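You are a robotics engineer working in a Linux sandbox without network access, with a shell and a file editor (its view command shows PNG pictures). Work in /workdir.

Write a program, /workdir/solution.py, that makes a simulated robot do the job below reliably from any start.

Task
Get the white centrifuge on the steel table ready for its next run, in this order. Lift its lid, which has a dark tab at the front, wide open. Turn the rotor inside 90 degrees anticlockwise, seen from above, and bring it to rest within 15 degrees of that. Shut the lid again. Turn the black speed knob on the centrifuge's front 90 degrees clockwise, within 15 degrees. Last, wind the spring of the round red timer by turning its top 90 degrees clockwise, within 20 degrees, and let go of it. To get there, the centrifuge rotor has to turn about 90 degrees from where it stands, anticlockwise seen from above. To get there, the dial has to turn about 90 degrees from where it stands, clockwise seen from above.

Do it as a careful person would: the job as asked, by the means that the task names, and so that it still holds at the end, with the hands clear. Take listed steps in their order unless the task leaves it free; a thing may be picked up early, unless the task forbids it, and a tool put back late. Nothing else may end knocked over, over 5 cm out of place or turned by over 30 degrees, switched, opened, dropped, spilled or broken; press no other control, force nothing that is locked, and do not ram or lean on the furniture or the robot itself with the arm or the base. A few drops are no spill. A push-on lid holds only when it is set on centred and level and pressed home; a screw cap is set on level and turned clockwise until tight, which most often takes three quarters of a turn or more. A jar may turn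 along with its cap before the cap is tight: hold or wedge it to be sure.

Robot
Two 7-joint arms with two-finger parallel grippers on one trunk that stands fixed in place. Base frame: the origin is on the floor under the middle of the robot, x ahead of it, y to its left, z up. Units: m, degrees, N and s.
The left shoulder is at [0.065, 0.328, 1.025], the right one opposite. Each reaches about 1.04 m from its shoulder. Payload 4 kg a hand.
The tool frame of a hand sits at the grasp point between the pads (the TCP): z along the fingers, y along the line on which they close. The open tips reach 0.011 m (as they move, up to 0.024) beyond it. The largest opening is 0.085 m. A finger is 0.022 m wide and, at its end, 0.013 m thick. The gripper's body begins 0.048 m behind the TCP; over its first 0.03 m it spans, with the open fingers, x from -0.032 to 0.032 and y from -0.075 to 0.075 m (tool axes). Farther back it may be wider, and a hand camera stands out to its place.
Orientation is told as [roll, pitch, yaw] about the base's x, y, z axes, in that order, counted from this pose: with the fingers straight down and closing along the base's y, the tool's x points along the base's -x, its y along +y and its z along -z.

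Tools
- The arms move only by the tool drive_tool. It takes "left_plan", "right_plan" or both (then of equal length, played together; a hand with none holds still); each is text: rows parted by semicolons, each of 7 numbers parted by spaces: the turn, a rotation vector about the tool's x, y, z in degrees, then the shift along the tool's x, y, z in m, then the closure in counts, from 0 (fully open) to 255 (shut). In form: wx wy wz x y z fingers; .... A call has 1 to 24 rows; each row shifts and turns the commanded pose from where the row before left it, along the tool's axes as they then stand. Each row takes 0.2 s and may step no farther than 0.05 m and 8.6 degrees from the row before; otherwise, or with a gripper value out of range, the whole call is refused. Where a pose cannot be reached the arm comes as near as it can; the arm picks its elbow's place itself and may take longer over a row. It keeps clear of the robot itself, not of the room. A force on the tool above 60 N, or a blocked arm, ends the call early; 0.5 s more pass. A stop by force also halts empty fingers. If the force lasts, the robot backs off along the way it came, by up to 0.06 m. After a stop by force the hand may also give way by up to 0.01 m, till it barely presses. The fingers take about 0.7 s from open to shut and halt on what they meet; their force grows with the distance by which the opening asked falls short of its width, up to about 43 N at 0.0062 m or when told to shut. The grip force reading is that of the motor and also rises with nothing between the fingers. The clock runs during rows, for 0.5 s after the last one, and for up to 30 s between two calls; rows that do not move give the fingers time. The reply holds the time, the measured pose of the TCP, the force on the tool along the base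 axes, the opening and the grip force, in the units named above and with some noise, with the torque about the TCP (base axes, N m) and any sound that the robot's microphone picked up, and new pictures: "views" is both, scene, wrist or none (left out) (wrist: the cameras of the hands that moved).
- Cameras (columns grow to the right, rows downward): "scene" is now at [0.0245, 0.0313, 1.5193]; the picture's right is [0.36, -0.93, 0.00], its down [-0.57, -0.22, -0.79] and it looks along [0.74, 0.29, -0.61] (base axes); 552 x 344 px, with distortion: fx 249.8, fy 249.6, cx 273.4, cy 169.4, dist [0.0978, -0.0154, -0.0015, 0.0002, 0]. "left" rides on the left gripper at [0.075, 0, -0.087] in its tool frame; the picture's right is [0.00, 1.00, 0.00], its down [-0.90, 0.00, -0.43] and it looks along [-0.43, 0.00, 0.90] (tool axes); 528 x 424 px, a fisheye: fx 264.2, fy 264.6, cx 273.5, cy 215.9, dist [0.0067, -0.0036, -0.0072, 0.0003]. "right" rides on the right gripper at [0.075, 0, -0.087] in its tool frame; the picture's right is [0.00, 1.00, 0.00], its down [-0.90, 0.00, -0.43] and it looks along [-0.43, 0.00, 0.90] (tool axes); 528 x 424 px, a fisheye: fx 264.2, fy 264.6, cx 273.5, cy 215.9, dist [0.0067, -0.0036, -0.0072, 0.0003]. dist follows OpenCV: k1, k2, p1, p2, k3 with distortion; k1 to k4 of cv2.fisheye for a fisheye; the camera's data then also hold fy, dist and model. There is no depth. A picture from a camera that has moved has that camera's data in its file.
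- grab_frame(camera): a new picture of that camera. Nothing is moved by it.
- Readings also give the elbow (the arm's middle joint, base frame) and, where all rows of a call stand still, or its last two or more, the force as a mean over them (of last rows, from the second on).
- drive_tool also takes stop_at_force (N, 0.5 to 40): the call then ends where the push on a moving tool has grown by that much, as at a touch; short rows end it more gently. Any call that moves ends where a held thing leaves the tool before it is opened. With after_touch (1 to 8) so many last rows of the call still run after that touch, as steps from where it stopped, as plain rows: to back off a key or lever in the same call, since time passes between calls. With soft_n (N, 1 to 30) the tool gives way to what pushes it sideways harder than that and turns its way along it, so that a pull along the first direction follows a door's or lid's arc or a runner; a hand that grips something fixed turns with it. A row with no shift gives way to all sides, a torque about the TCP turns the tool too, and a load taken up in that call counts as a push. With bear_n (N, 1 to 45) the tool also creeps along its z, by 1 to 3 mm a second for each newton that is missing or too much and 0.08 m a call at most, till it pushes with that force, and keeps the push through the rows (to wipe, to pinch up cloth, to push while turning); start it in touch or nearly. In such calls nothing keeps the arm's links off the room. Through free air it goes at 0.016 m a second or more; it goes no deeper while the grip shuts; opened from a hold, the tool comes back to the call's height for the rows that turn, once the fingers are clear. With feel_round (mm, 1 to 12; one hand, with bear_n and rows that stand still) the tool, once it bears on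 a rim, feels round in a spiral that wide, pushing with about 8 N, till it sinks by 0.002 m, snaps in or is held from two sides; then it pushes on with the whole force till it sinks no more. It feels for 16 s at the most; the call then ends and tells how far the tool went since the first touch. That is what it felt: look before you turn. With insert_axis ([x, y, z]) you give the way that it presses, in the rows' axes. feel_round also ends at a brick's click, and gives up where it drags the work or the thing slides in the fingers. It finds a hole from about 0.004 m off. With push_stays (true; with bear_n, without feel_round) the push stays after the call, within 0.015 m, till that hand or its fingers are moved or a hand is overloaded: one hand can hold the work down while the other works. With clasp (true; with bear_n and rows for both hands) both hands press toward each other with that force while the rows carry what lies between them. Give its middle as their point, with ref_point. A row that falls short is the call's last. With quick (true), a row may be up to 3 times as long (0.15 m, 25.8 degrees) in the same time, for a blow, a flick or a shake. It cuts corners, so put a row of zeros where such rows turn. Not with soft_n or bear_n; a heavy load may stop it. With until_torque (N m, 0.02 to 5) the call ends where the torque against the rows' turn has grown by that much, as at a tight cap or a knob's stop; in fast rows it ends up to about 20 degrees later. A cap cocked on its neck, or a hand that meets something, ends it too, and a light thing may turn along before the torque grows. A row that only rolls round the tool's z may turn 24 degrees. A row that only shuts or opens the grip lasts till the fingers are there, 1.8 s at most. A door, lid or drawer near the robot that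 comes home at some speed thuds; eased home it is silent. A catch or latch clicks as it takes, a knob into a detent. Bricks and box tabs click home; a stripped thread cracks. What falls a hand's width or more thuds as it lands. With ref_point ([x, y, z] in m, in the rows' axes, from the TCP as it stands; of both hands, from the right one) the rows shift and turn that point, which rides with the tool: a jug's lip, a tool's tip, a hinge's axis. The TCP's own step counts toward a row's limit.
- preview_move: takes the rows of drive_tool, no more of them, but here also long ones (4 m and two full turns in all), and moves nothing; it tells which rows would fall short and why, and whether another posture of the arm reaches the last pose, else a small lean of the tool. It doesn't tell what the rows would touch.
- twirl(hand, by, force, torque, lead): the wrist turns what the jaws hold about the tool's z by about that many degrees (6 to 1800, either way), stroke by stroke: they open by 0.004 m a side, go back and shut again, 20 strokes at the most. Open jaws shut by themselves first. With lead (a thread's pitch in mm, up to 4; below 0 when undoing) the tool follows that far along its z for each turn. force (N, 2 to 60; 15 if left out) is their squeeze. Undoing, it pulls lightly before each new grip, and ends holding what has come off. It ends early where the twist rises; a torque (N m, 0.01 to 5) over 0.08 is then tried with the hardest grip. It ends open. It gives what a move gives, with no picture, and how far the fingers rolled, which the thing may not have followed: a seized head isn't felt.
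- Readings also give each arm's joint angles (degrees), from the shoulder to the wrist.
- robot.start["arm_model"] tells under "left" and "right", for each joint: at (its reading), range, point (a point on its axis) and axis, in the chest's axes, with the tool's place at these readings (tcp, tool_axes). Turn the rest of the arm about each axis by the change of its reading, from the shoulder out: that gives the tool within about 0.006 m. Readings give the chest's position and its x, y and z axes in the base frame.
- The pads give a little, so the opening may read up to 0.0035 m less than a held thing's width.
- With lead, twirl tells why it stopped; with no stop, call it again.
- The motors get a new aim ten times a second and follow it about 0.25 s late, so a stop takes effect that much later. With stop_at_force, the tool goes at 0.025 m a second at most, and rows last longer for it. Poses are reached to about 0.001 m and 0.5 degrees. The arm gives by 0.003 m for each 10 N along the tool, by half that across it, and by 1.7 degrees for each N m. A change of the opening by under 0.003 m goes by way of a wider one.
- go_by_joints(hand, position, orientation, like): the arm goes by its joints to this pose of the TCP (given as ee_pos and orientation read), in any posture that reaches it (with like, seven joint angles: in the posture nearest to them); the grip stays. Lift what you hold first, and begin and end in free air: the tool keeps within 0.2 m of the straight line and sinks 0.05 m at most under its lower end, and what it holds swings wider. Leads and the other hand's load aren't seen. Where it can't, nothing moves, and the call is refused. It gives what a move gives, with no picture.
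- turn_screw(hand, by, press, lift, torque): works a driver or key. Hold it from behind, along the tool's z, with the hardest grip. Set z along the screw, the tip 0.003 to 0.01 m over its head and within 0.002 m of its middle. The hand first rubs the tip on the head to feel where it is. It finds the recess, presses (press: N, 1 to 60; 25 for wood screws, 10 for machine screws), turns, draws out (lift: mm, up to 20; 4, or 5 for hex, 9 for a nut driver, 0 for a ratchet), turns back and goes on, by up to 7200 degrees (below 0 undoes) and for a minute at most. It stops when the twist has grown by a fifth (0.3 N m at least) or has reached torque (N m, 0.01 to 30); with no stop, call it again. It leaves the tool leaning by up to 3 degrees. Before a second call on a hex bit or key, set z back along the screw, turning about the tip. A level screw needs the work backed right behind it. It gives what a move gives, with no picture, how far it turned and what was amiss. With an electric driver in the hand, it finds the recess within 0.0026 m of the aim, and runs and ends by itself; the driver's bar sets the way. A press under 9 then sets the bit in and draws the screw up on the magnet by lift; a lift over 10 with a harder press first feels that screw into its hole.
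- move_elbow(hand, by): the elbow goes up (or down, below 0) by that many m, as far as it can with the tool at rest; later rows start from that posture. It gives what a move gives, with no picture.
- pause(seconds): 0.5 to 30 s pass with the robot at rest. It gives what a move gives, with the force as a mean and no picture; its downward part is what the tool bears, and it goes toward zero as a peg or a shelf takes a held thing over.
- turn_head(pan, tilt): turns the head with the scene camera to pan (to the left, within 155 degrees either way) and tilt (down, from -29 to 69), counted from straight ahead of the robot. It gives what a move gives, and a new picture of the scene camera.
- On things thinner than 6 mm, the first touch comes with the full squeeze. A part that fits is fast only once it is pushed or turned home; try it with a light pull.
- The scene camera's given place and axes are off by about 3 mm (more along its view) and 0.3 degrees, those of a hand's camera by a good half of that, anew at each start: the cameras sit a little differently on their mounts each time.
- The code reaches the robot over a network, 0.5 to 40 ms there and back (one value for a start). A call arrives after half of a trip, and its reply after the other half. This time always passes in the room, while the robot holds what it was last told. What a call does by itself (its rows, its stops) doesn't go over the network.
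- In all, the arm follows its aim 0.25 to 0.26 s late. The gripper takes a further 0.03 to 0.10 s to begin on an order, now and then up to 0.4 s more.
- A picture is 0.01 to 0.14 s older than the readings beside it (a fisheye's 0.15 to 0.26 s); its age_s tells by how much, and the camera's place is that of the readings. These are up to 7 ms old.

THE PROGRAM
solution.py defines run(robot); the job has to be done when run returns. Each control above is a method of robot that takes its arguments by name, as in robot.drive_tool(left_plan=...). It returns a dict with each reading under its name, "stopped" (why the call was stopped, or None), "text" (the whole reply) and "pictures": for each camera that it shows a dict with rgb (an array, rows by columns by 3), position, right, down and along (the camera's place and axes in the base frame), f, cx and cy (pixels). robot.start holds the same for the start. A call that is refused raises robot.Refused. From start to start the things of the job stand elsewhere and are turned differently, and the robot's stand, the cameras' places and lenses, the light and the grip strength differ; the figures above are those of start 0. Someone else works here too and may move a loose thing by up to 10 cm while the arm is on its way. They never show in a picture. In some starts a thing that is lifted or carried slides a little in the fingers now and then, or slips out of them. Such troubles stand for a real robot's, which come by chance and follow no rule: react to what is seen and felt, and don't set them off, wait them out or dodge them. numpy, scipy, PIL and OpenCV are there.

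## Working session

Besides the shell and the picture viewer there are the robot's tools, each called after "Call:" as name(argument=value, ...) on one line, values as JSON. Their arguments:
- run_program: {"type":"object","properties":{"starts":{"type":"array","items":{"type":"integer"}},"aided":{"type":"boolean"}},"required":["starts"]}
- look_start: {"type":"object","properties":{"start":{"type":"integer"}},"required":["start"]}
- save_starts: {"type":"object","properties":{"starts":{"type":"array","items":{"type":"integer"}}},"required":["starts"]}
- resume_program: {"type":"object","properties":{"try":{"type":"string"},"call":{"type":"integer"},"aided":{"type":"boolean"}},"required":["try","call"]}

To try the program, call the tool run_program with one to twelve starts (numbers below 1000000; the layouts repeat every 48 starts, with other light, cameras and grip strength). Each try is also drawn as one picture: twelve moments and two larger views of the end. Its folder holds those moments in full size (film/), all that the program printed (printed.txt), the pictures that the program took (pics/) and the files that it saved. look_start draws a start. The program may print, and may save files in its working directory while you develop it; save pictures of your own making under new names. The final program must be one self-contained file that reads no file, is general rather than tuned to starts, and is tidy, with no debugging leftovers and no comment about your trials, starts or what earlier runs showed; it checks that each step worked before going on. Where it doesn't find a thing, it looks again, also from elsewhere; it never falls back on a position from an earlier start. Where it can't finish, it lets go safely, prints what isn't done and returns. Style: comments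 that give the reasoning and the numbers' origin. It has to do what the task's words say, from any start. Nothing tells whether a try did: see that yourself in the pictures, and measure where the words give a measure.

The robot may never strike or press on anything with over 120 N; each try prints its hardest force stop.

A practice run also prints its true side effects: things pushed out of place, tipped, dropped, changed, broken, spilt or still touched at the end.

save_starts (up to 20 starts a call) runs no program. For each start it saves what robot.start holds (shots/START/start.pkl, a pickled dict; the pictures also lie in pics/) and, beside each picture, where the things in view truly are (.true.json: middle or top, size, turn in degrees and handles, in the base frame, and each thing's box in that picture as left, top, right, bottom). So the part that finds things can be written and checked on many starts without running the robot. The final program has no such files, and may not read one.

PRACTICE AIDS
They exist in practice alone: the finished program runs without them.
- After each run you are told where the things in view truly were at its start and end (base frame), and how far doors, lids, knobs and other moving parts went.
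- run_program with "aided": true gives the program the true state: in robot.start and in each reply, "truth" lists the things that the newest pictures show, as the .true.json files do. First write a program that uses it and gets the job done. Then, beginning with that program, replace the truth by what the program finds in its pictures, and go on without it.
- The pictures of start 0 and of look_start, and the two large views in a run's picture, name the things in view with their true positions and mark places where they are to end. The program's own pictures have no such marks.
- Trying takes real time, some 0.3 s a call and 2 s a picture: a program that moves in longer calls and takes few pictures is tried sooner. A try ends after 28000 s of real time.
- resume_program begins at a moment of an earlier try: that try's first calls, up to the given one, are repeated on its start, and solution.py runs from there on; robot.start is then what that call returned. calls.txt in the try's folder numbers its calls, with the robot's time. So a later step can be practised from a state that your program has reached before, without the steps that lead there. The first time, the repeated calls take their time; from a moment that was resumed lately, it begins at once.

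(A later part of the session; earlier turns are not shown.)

```bash
cd /workdir/dev; cat p3_arm.py p4_move.py
```

```text
# ---------------------------------------------------------------- the arms

class Arm:
    """Kinematics of one arm in the base frame, for many joint vectors (radians) at once."""

    def __init__(self, start, side):
        model = start["arm_model"][side]
        chest = pose(np.array(start["chest axes"]).T, start["chest position"])
        self.at = np.radians(model["at"])
        self.low, self.high = np.radians(model["range"]).T
        self.points = apply(chest, model["point"])
        self.axes = unit(model["axis"]) @ chest[:3, :3].T
        axes = Rotation.from_matrix(np.array(model["tool_axes"]).T).as_matrix()
        self.tool = chest @ pose(axes, model["tcp"])
        self.cross = np.array([np.cross(np.eye(3), a) for a in self.axes])
        self.shoulder = self.points[1]

    def chain(self, q):
        """The joints' points and axes, and the tool's pose."""
        n = len(q)
        r, t = np.tile(np.eye(3), (n, 1, 1)), np.zeros((n, 3))
        points, axes = np.empty((n, 7, 3)), np.empty((n, 7, 3))
        for j, k in enumerate(self.cross):
            points[:, j], axes[:, j] = r @ self.points[j] + t, r @ self.axes[j]
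            a = (q[:, j] - self.at[j])[:, None, None]
            r = r @ (np.eye(3) + np.sin(a) * k + (1 - np.cos(a)) * (k @ k))
            t = points[:, j] - r @ self.points[j]
        tool = np.tile(np.eye(4), (n, 1, 1))
        tool[:, :3, :3], tool[:, :3, 3] = r @ self.tool[:3, :3], r @ self.tool[:3, 3] + t
        return points, axes, tool

    def solve(self, q, target, rounds, spare=np.radians(6)):
        """Damped least squares from q to the target poses. Gives the joints and whether they arrive."""
        for k in range(rounds + 1):
            points, axes, tool = self.chain(q)
            twist = Rotation.from_matrix(target[..., :3, :3] @ tool[:, :3, :3].transpose(0, 2, 1),
                                         ).as_rotvec()
            error = np.hstack([target[..., :3, 3] - tool[:, :3, 3], 0.3 * twist])
            if k == rounds:
                return q, np.linalg.norm(error, axis=1) < 0.002
            jt = np.concatenate([np.cross(axes, tool[:, None, :3, 3] - points), 0.3 * axes], axis=2)
            step = (jt @ np.linalg.solve(jt.transpose(0, 2, 1) @ jt + 2e-4 * np.eye(6), error[..., None]))[..., 0]
            step *= np.minimum(1, 0.5 / (np.abs(step).max(axis=1, keepdims=True) + 1e-9))
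            q = np.clip(q + step, self.low + spare, self.high - spare)

    def links(self, points, tool):
        """Balls (centres, radii) over the arm from the middle of the upper arm to the flange."""
        elbow, wrist = points[:, 3], points[:, 5]
        flange = tool[:, :3, 3] - 0.16 * tool[:, :3, 2]
        balls = [(self.shoulder + (elbow - self.shoulder) * s, r) for s, r in
                 ((0.3, 0.06), (0.5, 0.052), (0.7, 0.058), (0.85, 0.066), (1.0, 0.072))]
        balls += [(elbow + (wrist - elbow) * s, r) for s, r in
                  ((0.2, 0.064), (0.4, 0.052), (0.6, 0.048), (0.8, 0.054), (1.0, 0.058))]
        balls += [(wrist + (flange - wrist) * s, r) for s, r in ((0.33, 0.054), (0.66, 0.046), (1.0, 0.044))]
        return np.stack([b[0] for b in balls], axis=1), np.array([b[1] for b in balls])


def find_route(start, goal, free, low, high, rng):
    """Corners of a joint-space path on which free(q) holds (RRT-Connect, then shortened), or None."""
    def line(a, b):
        return np.linspace(a, b, int(np.abs(b - a).max() / 0.04) + 2)

    def grow(tree, toward):
        near = int(np.argmin(np.linalg.norm(np.array([node[-1] for node in tree]) - toward, axis=1)))
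        way = line(tree[near][-1], toward)
        ok = free(way)
        reached = len(way) - 1 if ok.all() else int(np.argmin(ok)) // 2
        if reached:
            tree.append(tree[near] + [way[reached]])
        return reached > 0, ok.all()

    if free(line(start, goal)).all():
        return [start, goal]
    trees = [[start]], [[goal]]
    for k in range(400):
        a, b = trees[k % 2], trees[1 - k % 2]
        sample = start + (goal - start) * rng.uniform() + rng.normal(0, 0.3 + k / 200, 7)
        if grow(a, np.clip(sample, low, high))[0] and grow(b, a[-1][-1])[1]:
            break
    else:
        return None
    path = np.array(trees[0][-1] + trees[1][-1][-2::-1])
    for _ in range(30):
        along = np.r_[0, np.cumsum(np.linalg.norm(np.diff(path, axis=0), axis=1))]
        s, t = np.sort(rng.uniform(0, along[-1], 2))
        a, b = (np.array([np.interp(v, along, joint) for joint in path.T]) for v in (s, t))
        if free(line(a, b)).all():
            path = np.vstack([path[along < s], a, b, path[along > t]])
    corners = [0]
    while corners[-1] < len(path) - 1:
        i = corners[-1]
        corners.append(next(j for j in range(len(path) - 1, i, -1)
                            if j == i + 1 or free(line(path[i], path[j])).all()))
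    return list(path[corners])


class Hand:
    """One arm with its gripper and camera. Poses are in the base frame."""

    def __init__(self, rig, side):
        self.rig, self.side = rig, side
        self.arm = Arm(rig.robot.start, side)
        self.aim = self.pose()  # the commanded pose, from which the rows count
        self.width = OPEN
        self.home = self.joints()

    def read(self, name):
        return np.array(self.rig.reply[f"{self.side}_{name}"], float)

    def joints(self):
        return np.radians(self.read("joint angles"))

    def pose(self):
        return pose(Rotation.from_euler("xyz", self.read("orientation"), degrees=True).as_matrix() @ TOOL_DOWN,
                    self.read("ee_pos"))

    def other(self):
        return next(h for h in self.rig.hands if h is not self)

    def balls(self, q):
        """Balls over the links and, generously, over the hand."""
        points, _, tool = self.arm.chain(q)
        centres, radii = self.arm.links(points, tool)
        hand = np.array([[0, 0, -0.03], [0.03, 0, -0.11]]) @ tool[:, :3, :3].transpose(0, 2, 1) + tool[:, None, :3, 3]
        return np.concatenate([centres, hand], axis=1), np.r_[radii, 0.08, 0.08], tool

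    def gaps(self, q, lid=None):
        """For each joint vector: the room that the links have, the room to the other arm, and the
        tool's pose."""
        centres, radii, tool = self.balls(q)
        room = (self.rig.bench.gap(centres[:, :-2], lid) - radii[:-2]).min(axis=1)
        for box in TRUNK:
            room = np.minimum(room, (box_gap(centres[:, 2:], *box) - radii[2:]).min(axis=1))
        folded = np.linalg.norm(centres[:, -2:, None] - centres[:, None, :4], axis=-1) - radii[-2:, None] - radii[:4]
        # go_by_joints takes no posture whose elbow hangs under the line from shoulder to wrist.
        elbow, line = centres[:, 4] - self.arm.shoulder, unit(centres[:, 9] - self.arm.shoulder)
        raised = (unit(np.cross(line, elbow)) * unit(np.cross(line, Z))).sum(axis=1)
        room = np.minimum(room, np.maximum(0.2 * (raised - 0.12), 0.003))
        theirs, their_radii, _ = self.other().balls(self.other().joints()[None])
        apart = np.linalg.norm(centres[:, :, None] - theirs[0], axis=-1) - radii[:, None] - their_radii
        return np.minimum(room, folded.min(axis=(1, 2))), apart.min(axis=(1, 2)), tool

    def drive(self, targets, width=None, speed=0.12, spin=35.0, rest=0, **options):
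        """Go through the poses on straight lines (m/s, degrees/s), then stand for `rest` rows.
        Gives True if it arrived, and False if a stop that `options` asked for ended it."""
        self.width = self.width if width is None else width
        fingers = int(round(255 * (1 - self.width / OPEN)))
        way = [self.aim]
        for target in [targets] if isinstance(targets, np.ndarray) else targets:
            way += steps(way[-1], target, 0.2 * speed, 0.2 * spin)
        way += way[-1:] * rest
        for i in range(0, len(way) - 1, 24):
            part, rows = way[i:i + 25], []
            for a, b in zip(part, part[1:]):
                d = np.linalg.inv(a) @ b
                w = np.degrees(Rotation.from_matrix(d[:3, :3]).as_rotvec())
                rows.append("%.3f %.3f %.3f %.5f %.5f %.5f %d" % (*w, *d[:3, 3], fingers))
            reply = self.rig.call("drive_tool", views="none", **{self.side + "_plan": "; ".join(rows)}, **options)
            self.aim = part[-1]
            if reply["stopped"] or "out of reach" in reply["text"]:
                self.aim = self.pose()
                if reply["stopped"] and options and "passed its limit" not in reply["stopped"]:
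                    return False
                raise Trouble(reply["stopped"] or f"the {self.side} arm fell short")
        return True

    def grip(self, width):
        self.drive(self.aim, width)

    def holds(self):
        """Whether something keeps the fingers from closing as far as they were told to."""
        return self.read("grip_width") > self.width + 0.0025

    def look(self):
        self.rig.call("pause", seconds=0.5)  # a fisheye's picture is up to 0.26 s old
        return self.rig.look(self.side)

    def route(self, goal):
        """A joint path to the goal that keeps 25 mm of room, or as much as its ends have."""
        skin = hand_skin(self.width, 0.03)

        def room(q):
            links, apart, tool = self.gaps(q)
            points = skin @ tool[:, :3, :3].transpose(0, 2, 1) + tool[:, None, :3, 3]
            # The timer may be moved at any time, so the hand travels above its height.
            hand = np.minimum(self.rig.bench.gap(points), self.rig.bench.local(points)[..., 2] - TIMER_TOP + 0.005)
            return np.min([links, apart - 0.03, hand.min(axis=1)], axis=0)

        start = self.joints()
        ends = room(np.array([start, goal]))
        if ends[1] < 0.005:
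            return None

        def free(q):
            # The room asked for grows from what an end has to 25 mm within 0.3 rad of that end.
            need = [e - 0.003 + 0.08 * np.abs(q - end).max(axis=1) for e, end in zip(ends, (start, goal))]
            return room(q) > np.minimum(np.minimum(*need), 0.025)

        return find_route(start, goal, free, self.arm.low + 0.15, self.arm.high - 0.15, self.rig.rng)

    def follow(self, path):
        """Follow a joint path in hops so short that go_by_joints has no other way to take."""
        for a, b in zip(path, path[1:]):
            for q in np.linspace(a, b, int(np.abs(b - a).max() / np.radians(40)) + 2)[1:]:
                self.hop(q)

    def hop(self, q):
        target = self.arm.chain(q[None])[2][0]
        angles = Rotation.from_matrix(target[:3, :3] @ TOOL_DOWN).as_euler("xyz", degrees=True)
        try:
            reply = self.rig.call("go_by_joints", hand=self.side, position=target[:3, 3].tolist(),
                                  orientation=angles.tolist(), like=np.degrees(q).tolist())
        except self.rig.robot.Refused:
            self.drive(list(self.arm.chain(np.linspace(self.joints(), q, 9)[1:])[2]))
            return
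        self.aim = self.pose() if reply["stopped"] else target
        if reply["stopped"]:
            raise Trouble(reply["stopped"])

    def postures(self, way, lids):
        """(cost, posture at the first pose, whether the other arm is in the way) for the postures from
        which the arm can follow the whole way, cheapest first. Cheap are: room at the joints' ends
        and round the links, little joint motion on the way, and a short trip from where it is."""
        arm, now = self.arm, self.joints()
        seeds = np.vstack([now, now + self.rig.rng.normal(0, 0.5, (15, 7)),
                           self.rig.rng.uniform(arm.low, arm.high, (150, 7))])
        first, ok = arm.solve(np.clip(seeds, arm.low, arm.high), way[0], 20, np.radians(15))
        first = q = first[ok]
        least = np.full((len(q), 4), np.inf)
        for target, lid in zip(way, lids):
            if not len(q):
                return []
            before = q
            q, ok = arm.solve(q, target, 4)
            spare, jump = np.minimum(q - arm.low, arm.high - q).min(axis=1), np.abs(q - before).max(axis=1)
            room, apart, _ = self.gaps(q, lid)
            least = np.minimum(least, np.column_stack([spare, -jump, room, apart]))
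            ok &= (room > 0.004) & (jump < 0.7)
            first, q, least = first[ok], q[ok], least[ok]
        spare, steady, room, apart = least.T
        crowded = apart < 0.09
        cost = (6 * np.maximum(0.45 - spare, 0) + 25 * np.maximum(0.06 - room, 0) + 6 * steady ** 2
                + 0.25 * np.linalg.norm(first - now, axis=1) + 0.3 * crowded)
        self.dbg=[(spare[i],-steady[i],room[i]) for i in np.argsort(cost)]
        return [(cost[i], first[i], crowded[i]) for i in np.argsort(cost)]

    def park(self):
        """Take the hand out to the robot's side, fingers down, clear of the bench and of the view."""
        out = np.sign(self.arm.shoulder[1])
        spots = [shift([x, out * 0.62, 1.18]) @ turn(Z, out * yaw) @ pose(TOOL_DOWN)
                 for x in (0.18, 0.30) for yaw in (0, 45, 90)]
        options = [Option([spot], 0) for spot in spots if self.rig.bench.hand_room([spot], OPEN) > 0.08]
        for _, _, _, postures in self.rig.choose(options, [self]):
            path = self.route(postures[0][1])
            if path:
                return self.follow(path)


class Option:
    """One way to do a step: the poses that the tool goes through (base frame), the lid's angle at
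    each, what it costs by itself, and whatever else the step wants to remember about it."""

    def __init__(self, poses, cost, lids=None, **details):
        self.way, self.lids, self.cost = [poses[0]], [lids[0] if lids else None], cost
        for k, target in enumerate(poses[1:], 1):
            more = steps(self.way[-1], target, 0.06, 15.0)
            self.way += more
            self.lids += [lids[k] if lids else None] * len(more)
        self.__dict__.update(details)


class Rig:
    """The robot with its newest reply, its hands and what it knows of the bench."""

    def __init__(self, robot):
        self.robot, self.reply = robot, robot.start
        self.rng = np.random.default_rng(0)
        self.bench = None
        self.hands = [Hand(self, "left"), Hand(self, "right")]

    def call(self, name, **arguments):
        reply = getattr(self.robot, name)(**arguments)
        self.reply = {**self.reply, **reply}
        return reply

    def look(self, camera):
        reply = self.call("grab_frame", camera=camera)
        return Picture(reply["pictures"][camera], next((h for h in self.hands if h.side == camera), None))

    def choose(self, options, hands=None):
        """Plans (cost, hand, option, postures) for the options that an arm can follow, best first."""
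        queue = []
        for option, hand in itertools.product(options, hands or self.hands):
            # The wrist lies 0.31 m behind the TCP, and can be 0.25 to 0.735 m from the shoulder.
            span = np.linalg.norm([m[:3, 3] - 0.31 * m[:3, 2] - hand.arm.shoulder for m in option.way], axis=1)
            if span.min() > 0.265 and span.max() < 0.722:
                strain = 20 * max(0.33 - span.min(), 0) + 20 * max(span.max() - 0.68, 0)
                queue.append((option.cost + strain, hand, option))
        plans = []
        for tried, (cost, hand, option) in enumerate(sorted(queue, key=lambda entry: entry[0])[:120]):
            if plans and (tried >= 24 or cost > min(plan[0] for plan in plans) - 0.5):
                break
            found = hand.postures(option.way, option.lids)
            if found:
                plans.append((cost + found[0][0], hand, option, found[:3]))
        return sorted(plans, key=lambda plan: plan[0])

    def begin(self, options, what, hands=None):
        """Choose among the options and bring that hand to the first pose. Gives (hand, option)."""
        for _, hand, option, postures in self.choose(options, hands)[:4]:
            for _, goal, crowded in postures:
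                if crowded:
                    hand.other().park()
                path = hand.route(goal)
                if path:
                    hand.follow(path)
                    hand.drive(option.way[0])
                    return hand, option
        raise Trouble(f"no arm has a clear way to {what}")
```

```bash
cd /workdir/dev; cat p6_steps.py
```

```text
# ---------------------------------------------------------------- the lid
# No arm reaches far enough to swing round with the lid, so a pinched tab would have to pivot in the
# pads, where it creeps and jams. Instead the lid rests on the finger tips by its own weight.

PRONG = 0.020      # an opening at which both tips fit under the 70 mm tab
FORK = 0.065       # an opening that takes the 26 mm lid at a skew, with room on both sides
ON_TAB = 0.009     # how far the tips go under the 14 mm tab
LOW_PITCHES = (-12, -25, -35, -45, -52, -60)  # at the shut lid; the nearer the machine, the steeper


def prop(lid, pitch, lap=ON_TAB, width=PRONG):
    """The tool (centrifuge's frame), its fingers pitched up from level, with their tips bearing the
    lid at this angle, `lap` in from the tab's outer edge."""
    slant = np.radians(lid + pitch)
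    fingers = np.array([0, np.cos(slant), np.sin(slant)])
    up = np.cross(X, fingers)
    level = np.interp(lap, [ON_TAB, 0.024], [TAB_LOW[2], HINGE[2]])  # from the tab to the lid itself
    # Below a slant of 0 the tab's edge lies on the fingers' sides; above 90 their lower corners lead.
    level += lap * np.tan(min(slant, 0)) + 0.022 * min(fingers[1], 0)
    corner = np.array([0, TAB_LOW[1] + lap, level])
    return lid_turn(lid) @ tool_pose(corner - 0.011 * up - tip_reach(width) * fingers, fingers, up)


def fork(lid, side, camera, top, bottom, hook):
    """The tool (centrifuge's frame) with the lid loose between its fingers, the near tip bearing it.
    The hand comes from the left (side -1) or the right, at the (slew, pitch) `top` while the lid is up
    and `bottom` when it is down, and rolls with the lid. Up, the far finger reaches 14 mm round the
    side edge, `hook` from the corner. Lower down, the near tip goes by the corner to the tab."""
    slew, pitch = (np.interp(lid, [25, 73], ends) for ends in zip(bottom, top))
    fingers = (lid_turn(-lid) @ turn(Z, side * slew) @ turn(X, pitch))[:3, 1]
    ahead, slant = unit(fingers * [1, 1, 0]), np.arcsin(fingers[2])
    edge = np.array([side * (BODY[0] - 0.014), hook - BODY[1], HINGE[2]]) + FORK * np.sin(slant) * ahead
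    corner = [side * (BODY[0] - 0.022), 0.022 - BODY[1], HINGE[2]]
    # Under the tab, its edge lies on the pad if the fingers slant down; else it lies on their tip.
    y = TAB_LOW[1] + ON_TAB - 0.011 * abs(ahead[0])
    tab = [0, y, TAB_LOW[2] + np.tan(min(slant, 0)) * ON_TAB / max(ahead[1], 0.3)]
    behind_tab = [side * 0.02, y + 0.018, HINGE[2] + np.tan(min(slant, 0)) * 0.013 / max(ahead[1], 0.3)]
    tip = [np.interp(lid, [28, 38, 56, 73], v) for v in zip(tab, behind_tab, corner, edge)]
    across = np.cross(ahead, Z)
    place = tip + np.cross(across, fingers) * FORK / 2 - tip_reach(FORK) * fingers
    return lid_turn(lid) @ tool_pose(place, fingers, camera * side * across)


def feel_lid(hand, bench, pitch):
    """A hand camera sits some mm off its given place, too much for the tab, the nut and the knob.
    A light touch of the open tips on the lid's top, and one on its front, take that out."""
    axes = prop(0, pitch)[:3, :3]
    for edge, spot, way in ((-0.011, [0, -BODY[1] + 0.02, LID_TOP], -Z), (0.011, [0, -BODY[1], 0.178], Y)):
        corner = np.array([edge, 0, tip_reach(OPEN)])
        far, near, beyond = (bench.frame @ pose(axes, spot + way * d - axes @ corner) for d in (-0.04, -0.01, 0.012))
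        hand.drive([far, near])
        if hand.drive(beyond, speed=0.006, stop_at_force=2.5):
            raise Trouble("the lid is not felt where it is seen")
        bench.frame = bench.frame @ shift(way * ((bench.local(apply(hand.pose(), corner)) - spot) @ way))
        hand.drive(far)


def check_lid(hand, bench, wanted):
    seen = lid_angle(hand.look(), bench)
    if seen is None or abs(seen - wanted) > 4:
        raise Trouble(f"the lid is not seen at {wanted:.0f} degrees")
    bench.lid = wanted


def open_lid(rig):
    bench, options = rig.bench, []
    lids = np.linspace(-1, LID_OPEN - 1.5, 21)  # from 5 mm under the tab to 7 mm short of the stop
    for low, high in itertools.product(LOW_PITCHES, (-30, -15, 0, 15)):
        pitches = np.linspace(low, high, len(lids))
        # Once the fingers are steep enough to act as a ramp, their tips slide in under the lid itself.
        arc = [prop(lid, pitch, np.interp(lid + pitch, [60, 85], [ON_TAB, 0.024])) for lid, pitch in zip(lids, pitches)]
        poses = [back(prop(0, low, 0), 0.09), *arc, back(arc[-1], 0.09)]
        options.append(Option([bench.frame @ m for m in poses], 0.02 * abs(low + 25) + 0.01 * abs(high + 15),
                              [0, *lids, LID_OPEN], arc=arc, pitch=low))
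    hand, option = rig.begin(options, "the lid's tab")
    hand.grip(OPEN)
    frame = fit_machine(hand.look(), bench.frame)
    if frame is None or np.linalg.norm(frame[:3, 3] - bench.frame[:3, 3]) > 0.03:
        raise Trouble("the centrifuge is not where it was seen")
    bench.frame = frame
    feel_lid(hand, bench, option.pitch)
    arc = [bench.frame @ m for m in option.arc]
    hand.drive(back(arc[0], 0.035), PRONG, rest=2)
    if not hand.drive(arc[0], stop_at_force=10):
        raise Trouble("the fingers met something on their way under the tab")
    hand.drive(arc, speed=0.09, rest=3)  # past the upright, the lid leans back to its stop
    hand.drive(back(hand.aim, 0.09))
    hand.grip(OPEN)
    check_lid(hand, bench, LID_OPEN)


def shut_lid(rig):
    bench, options = rig.bench, []
    tops = itertools.product((50, 62, 75), (-12, 3))
    bottoms = [(0, -12), (0, -30), (0, -45), (0, -58), (20, -12), (20, -30), (20, -45), (40, -10), (40, -25)]
    for side, camera, top, bottom, hook in itertools.product((-1, 1), (-1, 1), tops, bottoms, (0.03, 0.13)):
        first = LID_OPEN - np.degrees(0.009 / (HINGE[1] + BODY[1] - hook))  # the near tip 9 mm off the lid
        lids = [first, 90, 81, 73, 67, 62, 56, 50, 44, 38, 33, 28, 21, 14, 8, 3, -1.5]
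        arc = [fork(lid, side, camera, top, bottom, hook) for lid in lids]
        poses = [back(arc[0], 0.09), *arc, back(arc[-1], 0.09)]
        options.append(Option([bench.frame @ m for m in poses], 0.01 * abs(bottom[1] + 20) + 2 * hook,
                              [LID_OPEN, *lids[:-1], 0, 0], arc=arc,key=(side, camera, top, bottom, hook),ls=lids))
    hand, option = rig.begin(options, "the lid's edge")


# ---------------------------------------------------------------- the three round parts

SQUEEZE = 0.007  # the opening asked falls this short of a thing's width: about the full grip force
STROKE = 32.0  # short enough for any reach, and told apart from no turn on a rotor with 8 holes


class RoundPart:
    """Something to be pinched and turned about its axis. Its frame has z along the axis, toward the
    hand, and its origin on the plane that the finger tips have to stay off. A hold is (tilt of the
    fingers from the axis, direction of that lean, +1 for the camera on the side away from the
    axis); the pads are parallel to the axis in all of them."""
    press = 0

    def __init__(self, rig):
        self.rig, self.bench = rig, rig.bench
        self.turned = 0.0  # anticlockwise, seen from the hand

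    def grasp(self, hold, angle=0.0):
        tilt, lean, side = hold
        t = np.radians(tilt)
        fingers, outward = -np.array([np.sin(t), 0, np.cos(t)]), np.array([np.cos(t), 0, -np.sin(t)])
        # The pads' lowest corner is 3 mm off the plane, placed so that they cover most of the part.
        corner = np.array([np.interp(tilt, [0, 45, 90], [0.011, 0.002, -0.007]), 0, 0.003])
        place = corner - 0.011 * outward - tip_reach(2 * self.radius) * fingers
        return self.frame() @ turn(Z, lean + angle) @ tool_pose(place, fingers, side * outward)

    def lookout(self, hold):
        return back(self.grasp(hold), 0.08)

    def sweep(self, hold, by=STROKE):
        """From the lookout in to the part, round with it, and out again."""
        arc = [self.grasp(hold, a) for a in np.linspace(-by / 2, by / 2, 5)]
        return [self.lookout(hold), back(arc[0], 0.04), *arc, back(arc[-1], 0.04), self.lookout(hold)]

    def room(self, way):
        return self.bench.hand_room(way, self.opening, without=self.touches)

    def options(self, way_of):
        """The holds for which way_of(hold) leaves the hand 5 mm of room; 18 mm is ample."""
        options = []
        for hold in itertools.product(self.tilts, self.leans, self.sides):
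            way = way_of(hold)
            room = self.room(way)
            if room > 0.005:
                options.append(Option(way, 150 * max(0.018 - room, 0) + self.cost(*hold), hold=hold))
        return options

    def take(self, hand, grasp):
        hand.drive(back(grasp, 0.04))
        if not hand.drive(grasp, stop_at_force=8):
            raise Trouble(f"the fingers met something on their way to the {self.name}")
        hand.grip(2 * self.radius - SQUEEZE)
        if not hand.holds():
            raise Trouble(f"the fingers missed the {self.name}")

    def stroke(self, hand, hold, by):
        _, _, first, *arc, after, lookout = self.sweep(hold, by)
        posture = hand.joints()
        self.take(hand, first)
        bear = {}
        if self.press:
            bear = dict(bear_n=self.press, insert_axis=(hand.aim[:3, :3].T @ -Z).tolist())
            arc = [hand.aim] * 5 + arc  # a second for the push to build up
        hand.drive(arc, spin=20, rest=3, **bear)  # the rows at rest bring the part to a stand
        hand.grip(self.opening)
        hand.drive(after)
        hand.aim = hand.pose()  # bearing down has shifted the commanded pose by an untold amount
        hand.drive(lookout)
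        if np.abs(hand.joints() - posture).max() > 0.25:  # the elbow wanders from stroke to stroke
            hand.follow([hand.joints(), posture])

    def turn(self):
        hand = None
        for _ in range(10):
            if hand is None:
                hand, option = self.rig.begin(self.options(self.sweep), f"the {self.name}")
                hand.grip(self.opening)
                marks = self.marks(hand.look())
            way = self.sweep(option.hold)
            if np.linalg.norm(way[0][:3, 3] - option.way[0][:3, 3]) > 0.02 or self.room(way) < 0.002:
                hand = None  # the timer has been moved
                continue
            left = self.goal - self.turned
            by = left / np.ceil(abs(left) / STROKE)
            self.stroke(hand, option.hold, by)
            before, marks = marks, self.marks(hand.look())
            self.turned += self.turn_between(before, marks, by)
            if abs(self.goal - self.turned) < 5:
                hand.grip(OPEN)
                return
        raise Trouble(f"the {self.name} has turned by {abs(self.turned):.0f} degrees")


class Rotor(RoundPart):
    """Turned by the nut on its hub."""
    name, goal, radius, opening, touches = "rotor", 90.0, NUT_RADIUS, 0.045, ("nut",)
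    tilts, leans, sides = (0, 12, 22, 30, 36), range(0, 360, 20), (1, -1)

    def frame(self):
        return self.bench.frame @ shift([0, 0, ROTOR_TOP])

    def cost(self, tilt, lean, side):
        return 0.02 * tilt


class Knob(RoundPart):
    """It sits too low for a level hand, so the fingers come from above, the camera outside."""
    name, goal, radius, opening, touches = "speed knob", -90.0, KNOB_RADIUS, 0.040, ("knob",)
    tilts, leans, sides = (40, 47, 53, 58, 62, 65), range(-32, 33, 8), (-1,)

    def frame(self):
        return self.bench.frame @ pose(np.column_stack([Z, X * -1, -Y]), [KNOB[0], -BODY[1], KNOB[2]])

    def cost(self, tilt, lean, side):
        return 0.02 * tilt


class Timer(RoundPart):
    """It stands loose, and its own weight does not keep its base from turning along with the top;
    pressed on the table with 10 N it stays. It runs back as it ticks, hence 2 degrees to spare."""
    name, goal, radius, opening, touches = "timer", -92.0, 0.031, OPEN, ("timer",)
    tilts, leans, sides = (0, 15, 30, 45, 58, 70), range(0, 360, 20), (1, -1)
    press = 10

    def frame(self):
        return shift(self.bench.timer + [0, 0, 0.038])

    def lookout(self, hold):
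        return shift([0, 0, 0.045]) @ back(self.grasp(hold), 0.05)

    def cost(self, tilt, lean, side):
        return 0.02 * abs(tilt - 25) + (side < 0)

    def slide(self, place):
        """Slide it over the table; it is never lifted, so it cannot fall."""
        def way_of(hold):
            there, grasp = shift(place - self.bench.timer), self.grasp(hold)
            return [self.lookout(hold), back(grasp, 0.04), grasp, there @ grasp, there @ back(grasp, 0.04),
                    there @ self.lookout(hold)]

        hand, option = self.rig.begin(self.options(way_of), "the timer")
        hand.grip(OPEN)
        self.marks(hand.look())
        _, _, grasp, end, *out = way = way_of(option.hold)
        if np.linalg.norm(grasp[:3, 3] - self.bench.timer) > 0.2 or self.room(way) < 0.002:
            raise Trouble("the timer has been moved")
        self.take(hand, grasp)
        hand.drive(end, speed=0.04)
        hand.grip(OPEN)
        hand.drive(out)
        self.bench.timer = place
        self.marks(hand.look())


def clear_knob(rig, knob, timer):
    """If the timer leaves no hand room at the knob, slide it to the nearest place where it does."""
    bench, place = rig.bench, rig.bench.timer
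    if rig.choose(knob.options(knob.sweep)):
        return
    try:
        bench.timer = None
        plans = rig.choose(knob.options(knob.sweep))
        if not plans:
            raise Trouble("no arm reaches the speed knob")
        way = knob.sweep(plans[0][2].hold)
        enough = min(knob.room(way) - 0.001, 0.015)
        for far, angle in itertools.product((0.04, 0.06, 0.08, 0.10, 0.13), range(0, 360, 30)):
            aside = bench.timer = place + far * apply(bench.frame @ turn(Z, angle), X) - far * bench.frame[:3, 3]
            # In front of the machine, 25 mm from it, and 10 mm inside the table's edge.
            if -0.257 < bench.local(aside)[1] < -0.2 and knob.room(way) > enough:
                break
    finally:
        bench.timer = place
    timer.slide(aside)


def go_home(rig):
    for hand in rig.hands:
        if np.abs(hand.joints() - hand.home).max() > 0.1:
            hand.follow(hand.route(hand.home) or [])
```

```bash
cd /workdir/dev; for f in cover.py mock.py dry.py dbg.py stub.py truth.py cam.py mont.py log.sh mk.sh e11.py; do echo "=== $f"; cat $f; done; echo; echo ==== straddle; sed -n '/^def straddle/,/^# ----/p' /tmp/p6_straddle.py; cat /tmp/chk2.py
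```

```text
=== cover.py
import sys,os;sys.path.insert(0,'/workdir/dev');os.chdir('/tmp/dry')
from mock import *
ns=sol();m=Mock(0,ns)
class Stop(Exception): pass
def begin(rig,options,what,hands=None):
    P=rig.choose(options);raise Stop('%4.1f%s'%(P[0][0],P[0][1].side[0]) if P else '  -- ')
ns['Rig'].begin=begin
def test(head,x,y,steps):
    rig=ns['Rig'](m);base=ns['shift']([x,y,-0.9])@ns['turn']([0,0,1],head);out=[]
    for st in steps:
        b=rig.bench=ns['Bench'](np.linalg.inv(base))
        try:
            if st=='open': ns['open_lid'](rig)
            if st=='shut': b.lid=100;ns['shut_lid'](rig)
            if st=='rotor': b.lid=100;ns['Rotor'](rig).turn()
            if st=='knob': ns['Knob'](rig).turn()
        except Stop as e: out.append(str(e))
    return ''.join(out)
steps=sys.argv[2].split(',')
for head,xs in [(45,(-.5,-.4,-.3,-.2,-.1)),(0,(-.55,-.45,-.35)),(90,(-.45,-.35,-.2,-.1,0,.1,.2,.3,.4)),(135,(.2,.3,.4,.5))]:
    if str(head) not in sys.argv[1].split(','): continue
    print('heading',head,xs)
    for y in (-.55,-.6,-.65,-.7): print(y,' |'.join(test(head,x,y,steps) for x in xs),flush=True)
=== mock.py
import sys,pickle,json,copy,numpy as np
sys.path.insert(0,'/workdir/dev')
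from truth import load
from scipy.spatial.transform import Rotation
class Mock:
    class Refused(Exception): pass
    def __init__(s,i,ns):
        s.start,T=load(i);s.ns=ns;s.start['truth']=list(T.values())
        s.arm={h:ns['Arm'](s.start,h) for h in('left','right')};s.q={h:np.radians(s.start[h+'_joint angles']) for h in s.arm}
        s.cmd={h:s.arm[h].chain(s.q[h][None])[2][0] for h in s.arm};s.r={k:v for k,v in s.start.items() if k not in('truth','pictures')};s.t=0
    def rep(s,text=''):
        r=dict(s.r);r['text']=text;r['time_s']=s.t
        for h in s.arm:
            M=s.arm[h].chain(s.q[h][None])[2][0]
            r[h+'_ee_pos']=M[:3,3];r[h+'_orientation']=Rotation.from_matrix(M[:3,:3]@np.diag([-1,1,-1])).as_euler('xyz',degrees=True);r[h+'_joint angles']=np.degrees(s.q[h])
        return r
    def go_by_joints(s,hand,position,orientation,like):
        s.q[hand]=np.radians(like);s.cmd[hand]=s.arm[hand].chain(s.q[hand][None])[2][0];s.t+=2.5;return s.rep()
    def drive_tool(s,left_plan=None,right_plan=None,**k):
        h='left' if left_plan else 'right';s.t+=0.5
        for row in (left_plan or right_plan).split(';'):
            v=np.array(row.split(),float);assert np.linalg.norm(v[3:6])<0.0501 and np.linalg.norm(v[:3])<8.61
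            s.cmd[h]=s.cmd[h]@s.ns['pose'](Rotation.from_rotvec(np.radians(v[:3])).as_matrix(),v[3:6]);s.t+=0.2
            q,ok=s.arm[h].solve(s.q[h][None],s.cmd[h],8,0);s.q[h]=q[0]
            if not ok[0]: s.cmd[h]=s.arm[h].chain(q)[2][0];return s.rep('out of reach')
        return s.rep()
    def grab_frame(s,camera): return {**s.rep(),'pictures':{camera:s.start['pictures'][camera]}}
    def pause(s,seconds): return s.rep()
    def turn_head(s,**k): return s.grab_frame('scene')
def sol(f='/workdir/solution.py'):
    ns={'__name__':'sol'};exec(compile(open(f).read(),f,'exec'),ns);return ns
=== dry.py
import sys,os; sys.path.insert(0,'/workdir/dev');os.makedirs('/tmp/dry',exist_ok=True);os.chdir('/tmp/dry')
from mock import *
ns=sol()
for i in sys.argv[1:]: ns['run'](Mock(int(i),ns))
=== dbg.py
import pickle,time,warnings,builtins
_LOG=open('log.txt','w')
def log(*a): builtins.print(*a,file=_LOG,flush=True)
def print(*a): log(*a);builtins.print(*a)
warnings.filterwarnings('ignore')
np.set_printoptions(suppress=True,linewidth=200,precision=4)
def _truth(r):
    return {t['name'].split()[-1]:round(t['now'],1) for t in r.get('truth',[]) if 'now' in t and t['name'] in ('centrifuge lid','centrifuge rotor','centrifuge speed knob','dial')}|{'timer':(t['centre'][:2],t['yaw'],t['tilt']) for t in r.get('truth',[]) if t['name']=='lab timer'}
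_call=Rig.call
def call(self,name,**a):
    try: r=_call(self,name,**a)
    except self.robot.Refused as e:
        log('REFUSED',name,e);raise
    self.n=getattr(self,'n',0)+1
    h=a.get('hand') or ('left' if 'left_plan' in a else 'right' if 'right_plan' in a else None)
    extra=[l for l in r['text'].split('\n') if not l.startswith(('left_','right_','left joints','right joints','time_s','chest','head','pictures','truth','stops so'))]
    if h and self.bench is not None:
        H=[x for x in self.hands if x.side==h][0];Ri=self.bench.frame[:3,:3].T
        dq='' if 'like' not in a else 'dq%d'%np.abs(np.array(a['like'])-H.read('joint angles')).max()
        log('#%d %s %s t%.0f'%(self.n,name[:2],h[0],r['time_s']),(self.bench.local(H.read('ee_pos'))*1e3).round(1),'F',(Ri@H.read('contact_force')).round(1),'M',(Ri@H.read('wrist_torque')).round(2),'w%.1f g%.0f'%(H.read('grip_width')*1e3,H.read('gripper_force')),H.read('joint angles').round().astype(int).tolist(),dq,*extra,_truth(r) or '')
    elif name!='grab_frame': log('#%d'%self.n,name,a,*extra,_truth(r) or '')
    else:
        p=r['pictures'][a['camera']]
        pickle.dump((p,None if self.bench is None else self.bench.frame,r.get('truth')),open('s%03d.pkl'%self.n,'wb'));log('#%d snap'%self.n,a['camera'],_truth(r) or '')
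    return r
Rig.call=call
def true_bench(r):
    Th={t['name']:t for t in r['truth']}
    l=Th['centrifuge lid'];y=np.array(l['pivot'])-np.array(l['handles'][0]);yaw=round((np.degrees(np.arctan2(y[1],y[0]))-90)/45)*45
    R=turn(Z,yaw)[:3,:3]
    b=Bench(pose(R,Th['centrifuge']['centre'][:2]+[0.9] if 'centrifuge' in Th else np.array(l['pivot'])-R@HINGE))
    if 'dial' in Th: b.timer=np.array(Th['dial']['centre'][:2]+[0.9])
    return b
def view(cam,at,up=(0,0,1)):
    a=unit(np.array(at)-cam);u=np.array(up,float);u=unit(u-a*(a@u));d=-u;r=np.cross(d,a)
    Rc=np.c_[r,d,a];Rt=np.c_[[0,1,0],[-0.9035,0,-0.4286],[-0.4286,0,0.9035]]
    R=Rc@Rt.T;return pose(R,np.array(cam)-R@[0.075,0,-0.087])

_begin=Rig.begin
def _bg(s,o,what,hands=None):
    t=time.process_time();H,o2=_begin(s,o,what,hands);log('PLAN',what,H.side,getattr(o2,'hold',None) or [np.round(s.bench.frame[:3,:3].T@o2.way[i][:3,2],2) for i in (0,-1)],'%d options %.1fs cost %.1f'%(len(o),time.process_time()-t,o2.cost));return H,o2
Rig.begin=_bg
_park=Hand.park
def _pk(s): log('PLAN park',s.side);return _park(s)
Hand.park=_pk
=== stub.py
class Picture:
    def __init__(s,d,hand): s.d=d
def _t(rig,n):
    return {t['name']:t for t in rig.reply.get('truth',[])}.get(n)
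MOCK=False
def fit_machine(p,frame): return frame
def lid_angle(p,bench):
    if MOCK: return 100 if bench.local(p.d['position']*0+LAST[0])[2]>0.29 else 0
    return _t(RIG,'centrifuge lid')['now']
LAST=[0]
_look=Hand.look
def _lk(s): LAST[0]=s.pose()[:3,3];return _look(s)
Hand.look=_lk
def _marks(s,p):
    if MOCK: return None
    t=_t(RIG,{'rotor':'centrifuge rotor','speed knob':'centrifuge speed knob','timer':'dial'}[s.name])
    d=_t(RIG,'dial')
    if d: s.bench.timer=np.array(d['centre'][:2]+[0.9])
    return t['now']*np.sign(s.goal)
RoundPart.marks=_marks
RoundPart.turn_between=lambda s,a,b,by: by if MOCK else b-a
def run(robot):
    try: run2(robot)
    except Trouble as e: print('TROUBLE',e)
def run2(robot):
    global RIG,MOCK
    MOCK=type(robot).__name__=='Mock'
    rig=RIG=Rig(robot);b=rig.bench=true_bench(robot.start);C0=b.frame
    if MOCK:
        global feel_lid
        feel_lid=lambda *a:None;Hand.holds=lambda s:True
    open_lid(rig);log('FRAME',(np.linalg.inv(C0)@b.frame)[:3,3]*1e3)
    Rotor(rig).turn();shut_lid(rig);log('FRAME',(np.linalg.inv(C0)@b.frame)[:3,3]*1e3)
    rig.look('scene')
    K,T=Knob(rig),Timer(rig);p0=b.timer;clear_knob(rig,K,T);K.turn()
    if p0 is not None and np.linalg.norm(b.timer-p0)>0.02: T.slide(p0)
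    if b.timer is None: b.timer=np.array([0.6,-0.66,0.9])
    go_home(rig);rig.look('scene')
    Timer(rig).turn();go_home(rig)
=== truth.py
import pickle,json,numpy as np
def load(i):
    s=pickle.load(open(f'/workdir/shots/{i}/start.pkl','rb'))
    T={}
    for c in ['scene','left','right']:
        for t in json.load(open(f'/workdir/shots/{i}/pics/000_{c}.true.json'))['things']: T.setdefault(t['name'],t)
    return s,T
def frame(T):
    l=T['centrifuge lid']
    y=np.array(l['pivot'])-np.array(l['handles'][0]); yaw=np.degrees(np.arctan2(y[1],y[0]))-90
    if 'centrifuge' in T: yaw=T['centrifuge']['yaw']
    else: yaw=round(yaw/5)*5
    a=np.radians(yaw);R=np.array([[np.cos(a),-np.sin(a),0],[np.sin(a),np.cos(a),0],[0,0,1]])
    if 'centrifuge' in T: o=np.array(T['centrifuge']['centre']);o[2]=0.9
    else: o=np.array(l['pivot'])-R@[0,0.137,0.164]
    return R,o,yaw
=== cam.py
import numpy as np,cv2,pickle
def project(p,P):
    P=np.asarray(P,float);d=P-p['position'];x=d@p['right'];y=d@p['down'];z=d@p['along'];k=p['dist']
    if p['model']=='fisheye':
        r=np.hypot(x,y)+1e-12;t=np.arctan2(r,z);t2=t*t;s=t*(1+t2*(k[0]+t2*(k[1]+t2*(k[2]+t2*k[3]))))/r;u,v=x*s,y*s
    else:
        x=x/z;y=y/z;r2=x*x+y*y;s=1+r2*(k[0]+r2*(k[1]+r2*k[4]));u=x*s+2*k[2]*x*y+k[3]*(r2+2*x*x);v=y*s+k[2]*(r2+2*y*y)+2*k[3]*x*y
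    return np.stack([p['cx']+p['f']*u,p['cy']+p['fy']*v],-1)
def ortho(p,C,o,u,v,ur,vr,res=0.00025):
    U,V=np.meshgrid(np.arange(ur[0],ur[1],res),np.arange(vr[1],vr[0],-res))
    P=np.array(o)+U[...,None]*np.array(u)+V[...,None]*np.array(v);P=P@C[:3,:3].T+C[:3,3]
    q=project(p,P).astype(np.float32);im=cv2.remap(p['rgb'][...,::-1].copy(),q[...,0],q[...,1],cv2.INTER_CUBIC)
    for a in np.arange(np.ceil(ur[0]/0.01)*0.01,ur[1],0.01):
        x=int(round((a-ur[0])/res));cv2.line(im,(x,0),(x,8),(0,255,255));
        if round(a*100)%2==0: cv2.putText(im,'%d'%round(a*1000),(x-10,20),0,0.35,(255,0,255))
    for a in np.arange(np.ceil(vr[0]/0.01)*0.01,vr[1],0.01):
        y=int(round((vr[1]-a)/res));cv2.line(im,(0,y),(8,y),(0,255,255));cv2.putText(im,'%d'%round(a*1000),(10,y+4),0,0.35,(255,0,255))
    return im
def L(f): return pickle.load(open(f,'rb'))
=== mont.py
import sys,pickle,numpy as np,cv2
# usage: out scale cols files...
out,sc,cols=sys.argv[1],float(sys.argv[2]),int(sys.argv[3]);ims=[]
for f in sys.argv[4:]:
    im=pickle.load(open(f,'rb'))[0]['rgb'][...,::-1] if f.endswith('pkl') else cv2.imread(f)
    im=cv2.resize(im,None,fx=sc,fy=sc,interpolation=cv2.INTER_CUBIC if sc>=1 else cv2.INTER_AREA);cv2.putText(im,f.split('/')[-1],(5,15),0,0.5,(0,255,255));ims.append(im)
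h=max(i.shape[0] for i in ims);w=max(i.shape[1] for i in ims);R=-(-len(ims)//cols)
M=np.zeros((h*R,w*cols,3),np.uint8)
for k,i in enumerate(ims): M[h*(k//cols):h*(k//cols)+i.shape[0],w*(k%cols):w*(k%cols)+i.shape[1]]=i
cv2.imwrite(out,M)
=== log.sh
#!/bin/bash
# log.sh file from to
sed -n "$2,$3p" $1/log.txt | grep -v -E 'snap|pause' | sed -e 's/the commanded pose.*{/{/' -e "s/'//g" -e 's/stopped in row/STOP/' -e 's/(left hand): the force on the tool//' -e 's/(right hand): the force on the tool//' | cut -c1-${4:-230}
=== mk.sh
#!/bin/bash
cd /workdir/dev; cat p[0-9]*_*.py dbg.py $@ > ../solution.py
=== e11.py
def run2(robot):
    global RIG,MOCK
    MOCK=type(robot).__name__=='Mock'
    rig=RIG=Rig(robot);b=rig.bench=true_bench(robot.start);C0=b.frame
    if MOCK:
        global feel_lid
        feel_lid=lambda *a:None;Hand.holds=lambda s:True
    open_lid(rig);shut_lid(rig)

==== straddle
def straddle(lid, pitch, lap, side, skew, turned):
    """The hand at the lid's left (-1) or right (+1) edge, one tip against its inside. Turned by
    `skew` about that tip, the other finger reaches 14 mm round the edge and behind the lid."""
    tip = np.array([-side * FORK / 2, 0, HINGE[2]])
    x = side * (BODY[0] - 0.014 - FORK * np.cos(np.radians(skew)))
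    return (lid_turn(lid) @ shift(X * (x - tip[0])) @ turn(Y, -side * turned, tip) @ lid_turn(-lid)
            @ prop(lid, pitch, lap, FORK))


def feel_lid(hand, bench, pitch):
    """A hand camera sits some mm off its given place, too much for the tab, the nut and the knob.
    A light touch of the open tips on the lid's top, and one on its front, take that out."""
    axes = prop(0, pitch)[:3, :3]
    for edge, spot, way in ((-0.011, [0, -BODY[1] + 0.02, LID_TOP], -Z), (0.011, [0, -BODY[1], 0.178], Y)):
        corner = np.array([edge, 0, tip_reach(OPEN)])
        far, near, beyond = (bench.frame @ pose(axes, spot + way * d - axes @ corner) for d in (-0.04, -0.01, 0.012))
        hand.drive([far, near])
        if hand.drive(beyond, speed=0.006, stop_at_force=2.5):
            raise Trouble("the lid is not felt where it is seen")
        bench.frame = bench.frame @ shift(way * ((bench.local(apply(hand.pose(), corner)) - spot) @ way))
        hand.drive(far)


def check_lid(hand, bench, wanted):
    seen = lid_angle(hand.look(), bench)
    if seen is None or abs(seen - wanted) > 4:
        raise Trouble(f"the lid is not seen at {wanted:.0f} degrees")
    bench.lid = wanted


def open_lid(rig):
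    bench, options = rig.bench, []
    lids = np.linspace(-1, LID_OPEN - 1.5, 21)  # from 5 mm under the tab to 7 mm short of the stop
    for low, high in itertools.product(LOW_PITCHES, (-30, -15, 0, 15)):
        pitches = np.linspace(low, high, len(lids))
        # Once the fingers are steep enough to act as a ramp, their tips slide in under the lid itself.
        arc = [prop(lid, pitch, np.interp(lid + pitch, [60, 85], [ON_TAB, 0.024])) for lid, pitch in zip(lids, pitches)]
        poses = [back(prop(0, low, 0), 0.09), *arc, back(arc[-1], 0.09)]
        options.append(Option([bench.frame @ m for m in poses], 0.02 * abs(low + 25) + 0.01 * abs(high + 15),
                              [0, *lids, LID_OPEN], arc=arc, pitch=low))
    hand, option = rig.begin(options, "the lid's tab")
    hand.grip(OPEN)
    frame = fit_machine(hand.look(), bench.frame)
    if frame is None or np.linalg.norm(frame[:3, 3] - bench.frame[:3, 3]) > 0.03:
        raise Trouble("the centrifuge is not where it was seen")
    bench.frame = frame
    feel_lid(hand, bench, option.pitch)
    arc = [bench.frame @ m for m in option.arc]
    hand.drive(back(arc[0], 0.035), PRONG, rest=2)
    if not hand.drive(arc[0], stop_at_force=10):
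        raise Trouble("the fingers met something on their way under the tab")
    hand.drive(arc, speed=0.09, rest=3)  # past the upright, the lid leans back to its stop
    hand.drive(back(hand.aim, 0.09))
    hand.grip(OPEN)
    check_lid(hand, bench, LID_OPEN)


def shut_lid(rig):
    bench, options = rig.bench, []
    for side, (skew, lap), pitch, low in itertools.product((-1, 1), ((58, 0.07), (70, 0.07), (55, 0.14)), (-10, 0, 12),
                                                           LOW_PITCHES):
        # Pull it over by its edge (the near tip starts 9 mm off it). Below 80 degrees it leans on the
        # near tip: swing the far finger back under it, and go to the middle.
        first = LID_OPEN - np.degrees(0.009 / (HINGE[1] - TAB_LOW[1] - lap))
        tips = [*np.linspace(first, 73, 6), *np.linspace(72, 67, 6)]
        tip = [straddle(lid, min(pitch, 90 - lid), lap, side, skew, np.interp(lid, [67, 73], [-10, skew]))
               for lid in tips]
        tip.append(prop(63, pitch, 0.045, FORK))
        # Then let it down, with the tips sliding out to the tab.
        downs = [*np.linspace(61, 2, 13), -1]
        down = [prop(lid, np.interp(lid, [0, 61], [low, pitch]), np.interp(lid, [40, 61], [ON_TAB, 0.045]))
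                for lid in downs]
        out = [back(down[-1], 0.04), back(prop(0, low, 0), 0.08)]
        options.append(Option([bench.frame @ m for m in (back(tip[0], 0.09), *tip, *down, *out)],
                              0.02 * (abs(pitch) + abs(low + 25)) + 3 * lap, [LID_OPEN, *tips, 63, *downs, 0, 0],
                              tip=tip, down=down, out=out))
    hand, option = rig.begin(options, "the lid's edge")
    hand.grip(OPEN)
    check_lid(hand, bench, LID_OPEN)
    hand.grip(FORK)
    tip, down, out = ([bench.frame @ m for m in part] for part in (option.tip, option.down, option.out))
    hand.drive(back(tip[0], 0.04))
    if not hand.drive(tip[0], stop_at_force=10):
        raise Trouble("the fingers met something on their way round the lid's edge")
    hand.drive(tip, speed=0.07, spin=25)
    hand.drive(down[0], PRONG, rest=3)
    hand.drive(down[:-1], speed=0.07)
    hand.drive(down[-1], speed=0.008)  # eased home
    hand.drive(out)
    hand.grip(OPEN)
    check_lid(hand, bench, 0)


# ---------------------------------------------------------------- the three round parts
import sys,os;sys.path.insert(0,'/workdir/dev');os.chdir('/tmp/dry')
from mock import *
ns=sol();globals().update({k:v for k,v in ns.items() if k not in('print','__name__')})
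b=Bench(np.eye(4))
def room(m,w,lid):
    sk=hand_skin(w,0.004);far=tip_reach(w)-sk[:,2]>0.034
    g=b.gap(apply(m,sk),lid);return g[far].min(),g[~far].min()

lids=[97.9, 90, 81, 73, 67, 62, 56, 50, 44, 38, 33, 28, 21, 14, 8, 3, 0]
for camera in (-1,1):
 for top in ((50,-12),(50,3),(62,-12),(75,3)):
  for bottom in ((0,-12),(0,-58),(20,-45),(40,-10),(40,-25)):
   if camera==1 or top==(62,-12):
    r=np.array([room(fork(l,-1,camera,top,bottom,0.03),FORK,l) for l in lids])
    print(camera,top,bottom,(r[:,0]*1e3).round().astype(int).tolist(),(r[:,1].min()*1e3).round(1),np.round(np.array(room(fork(97.9,-1,camera,top,bottom,0.03),FORK,100))*1e3))
```

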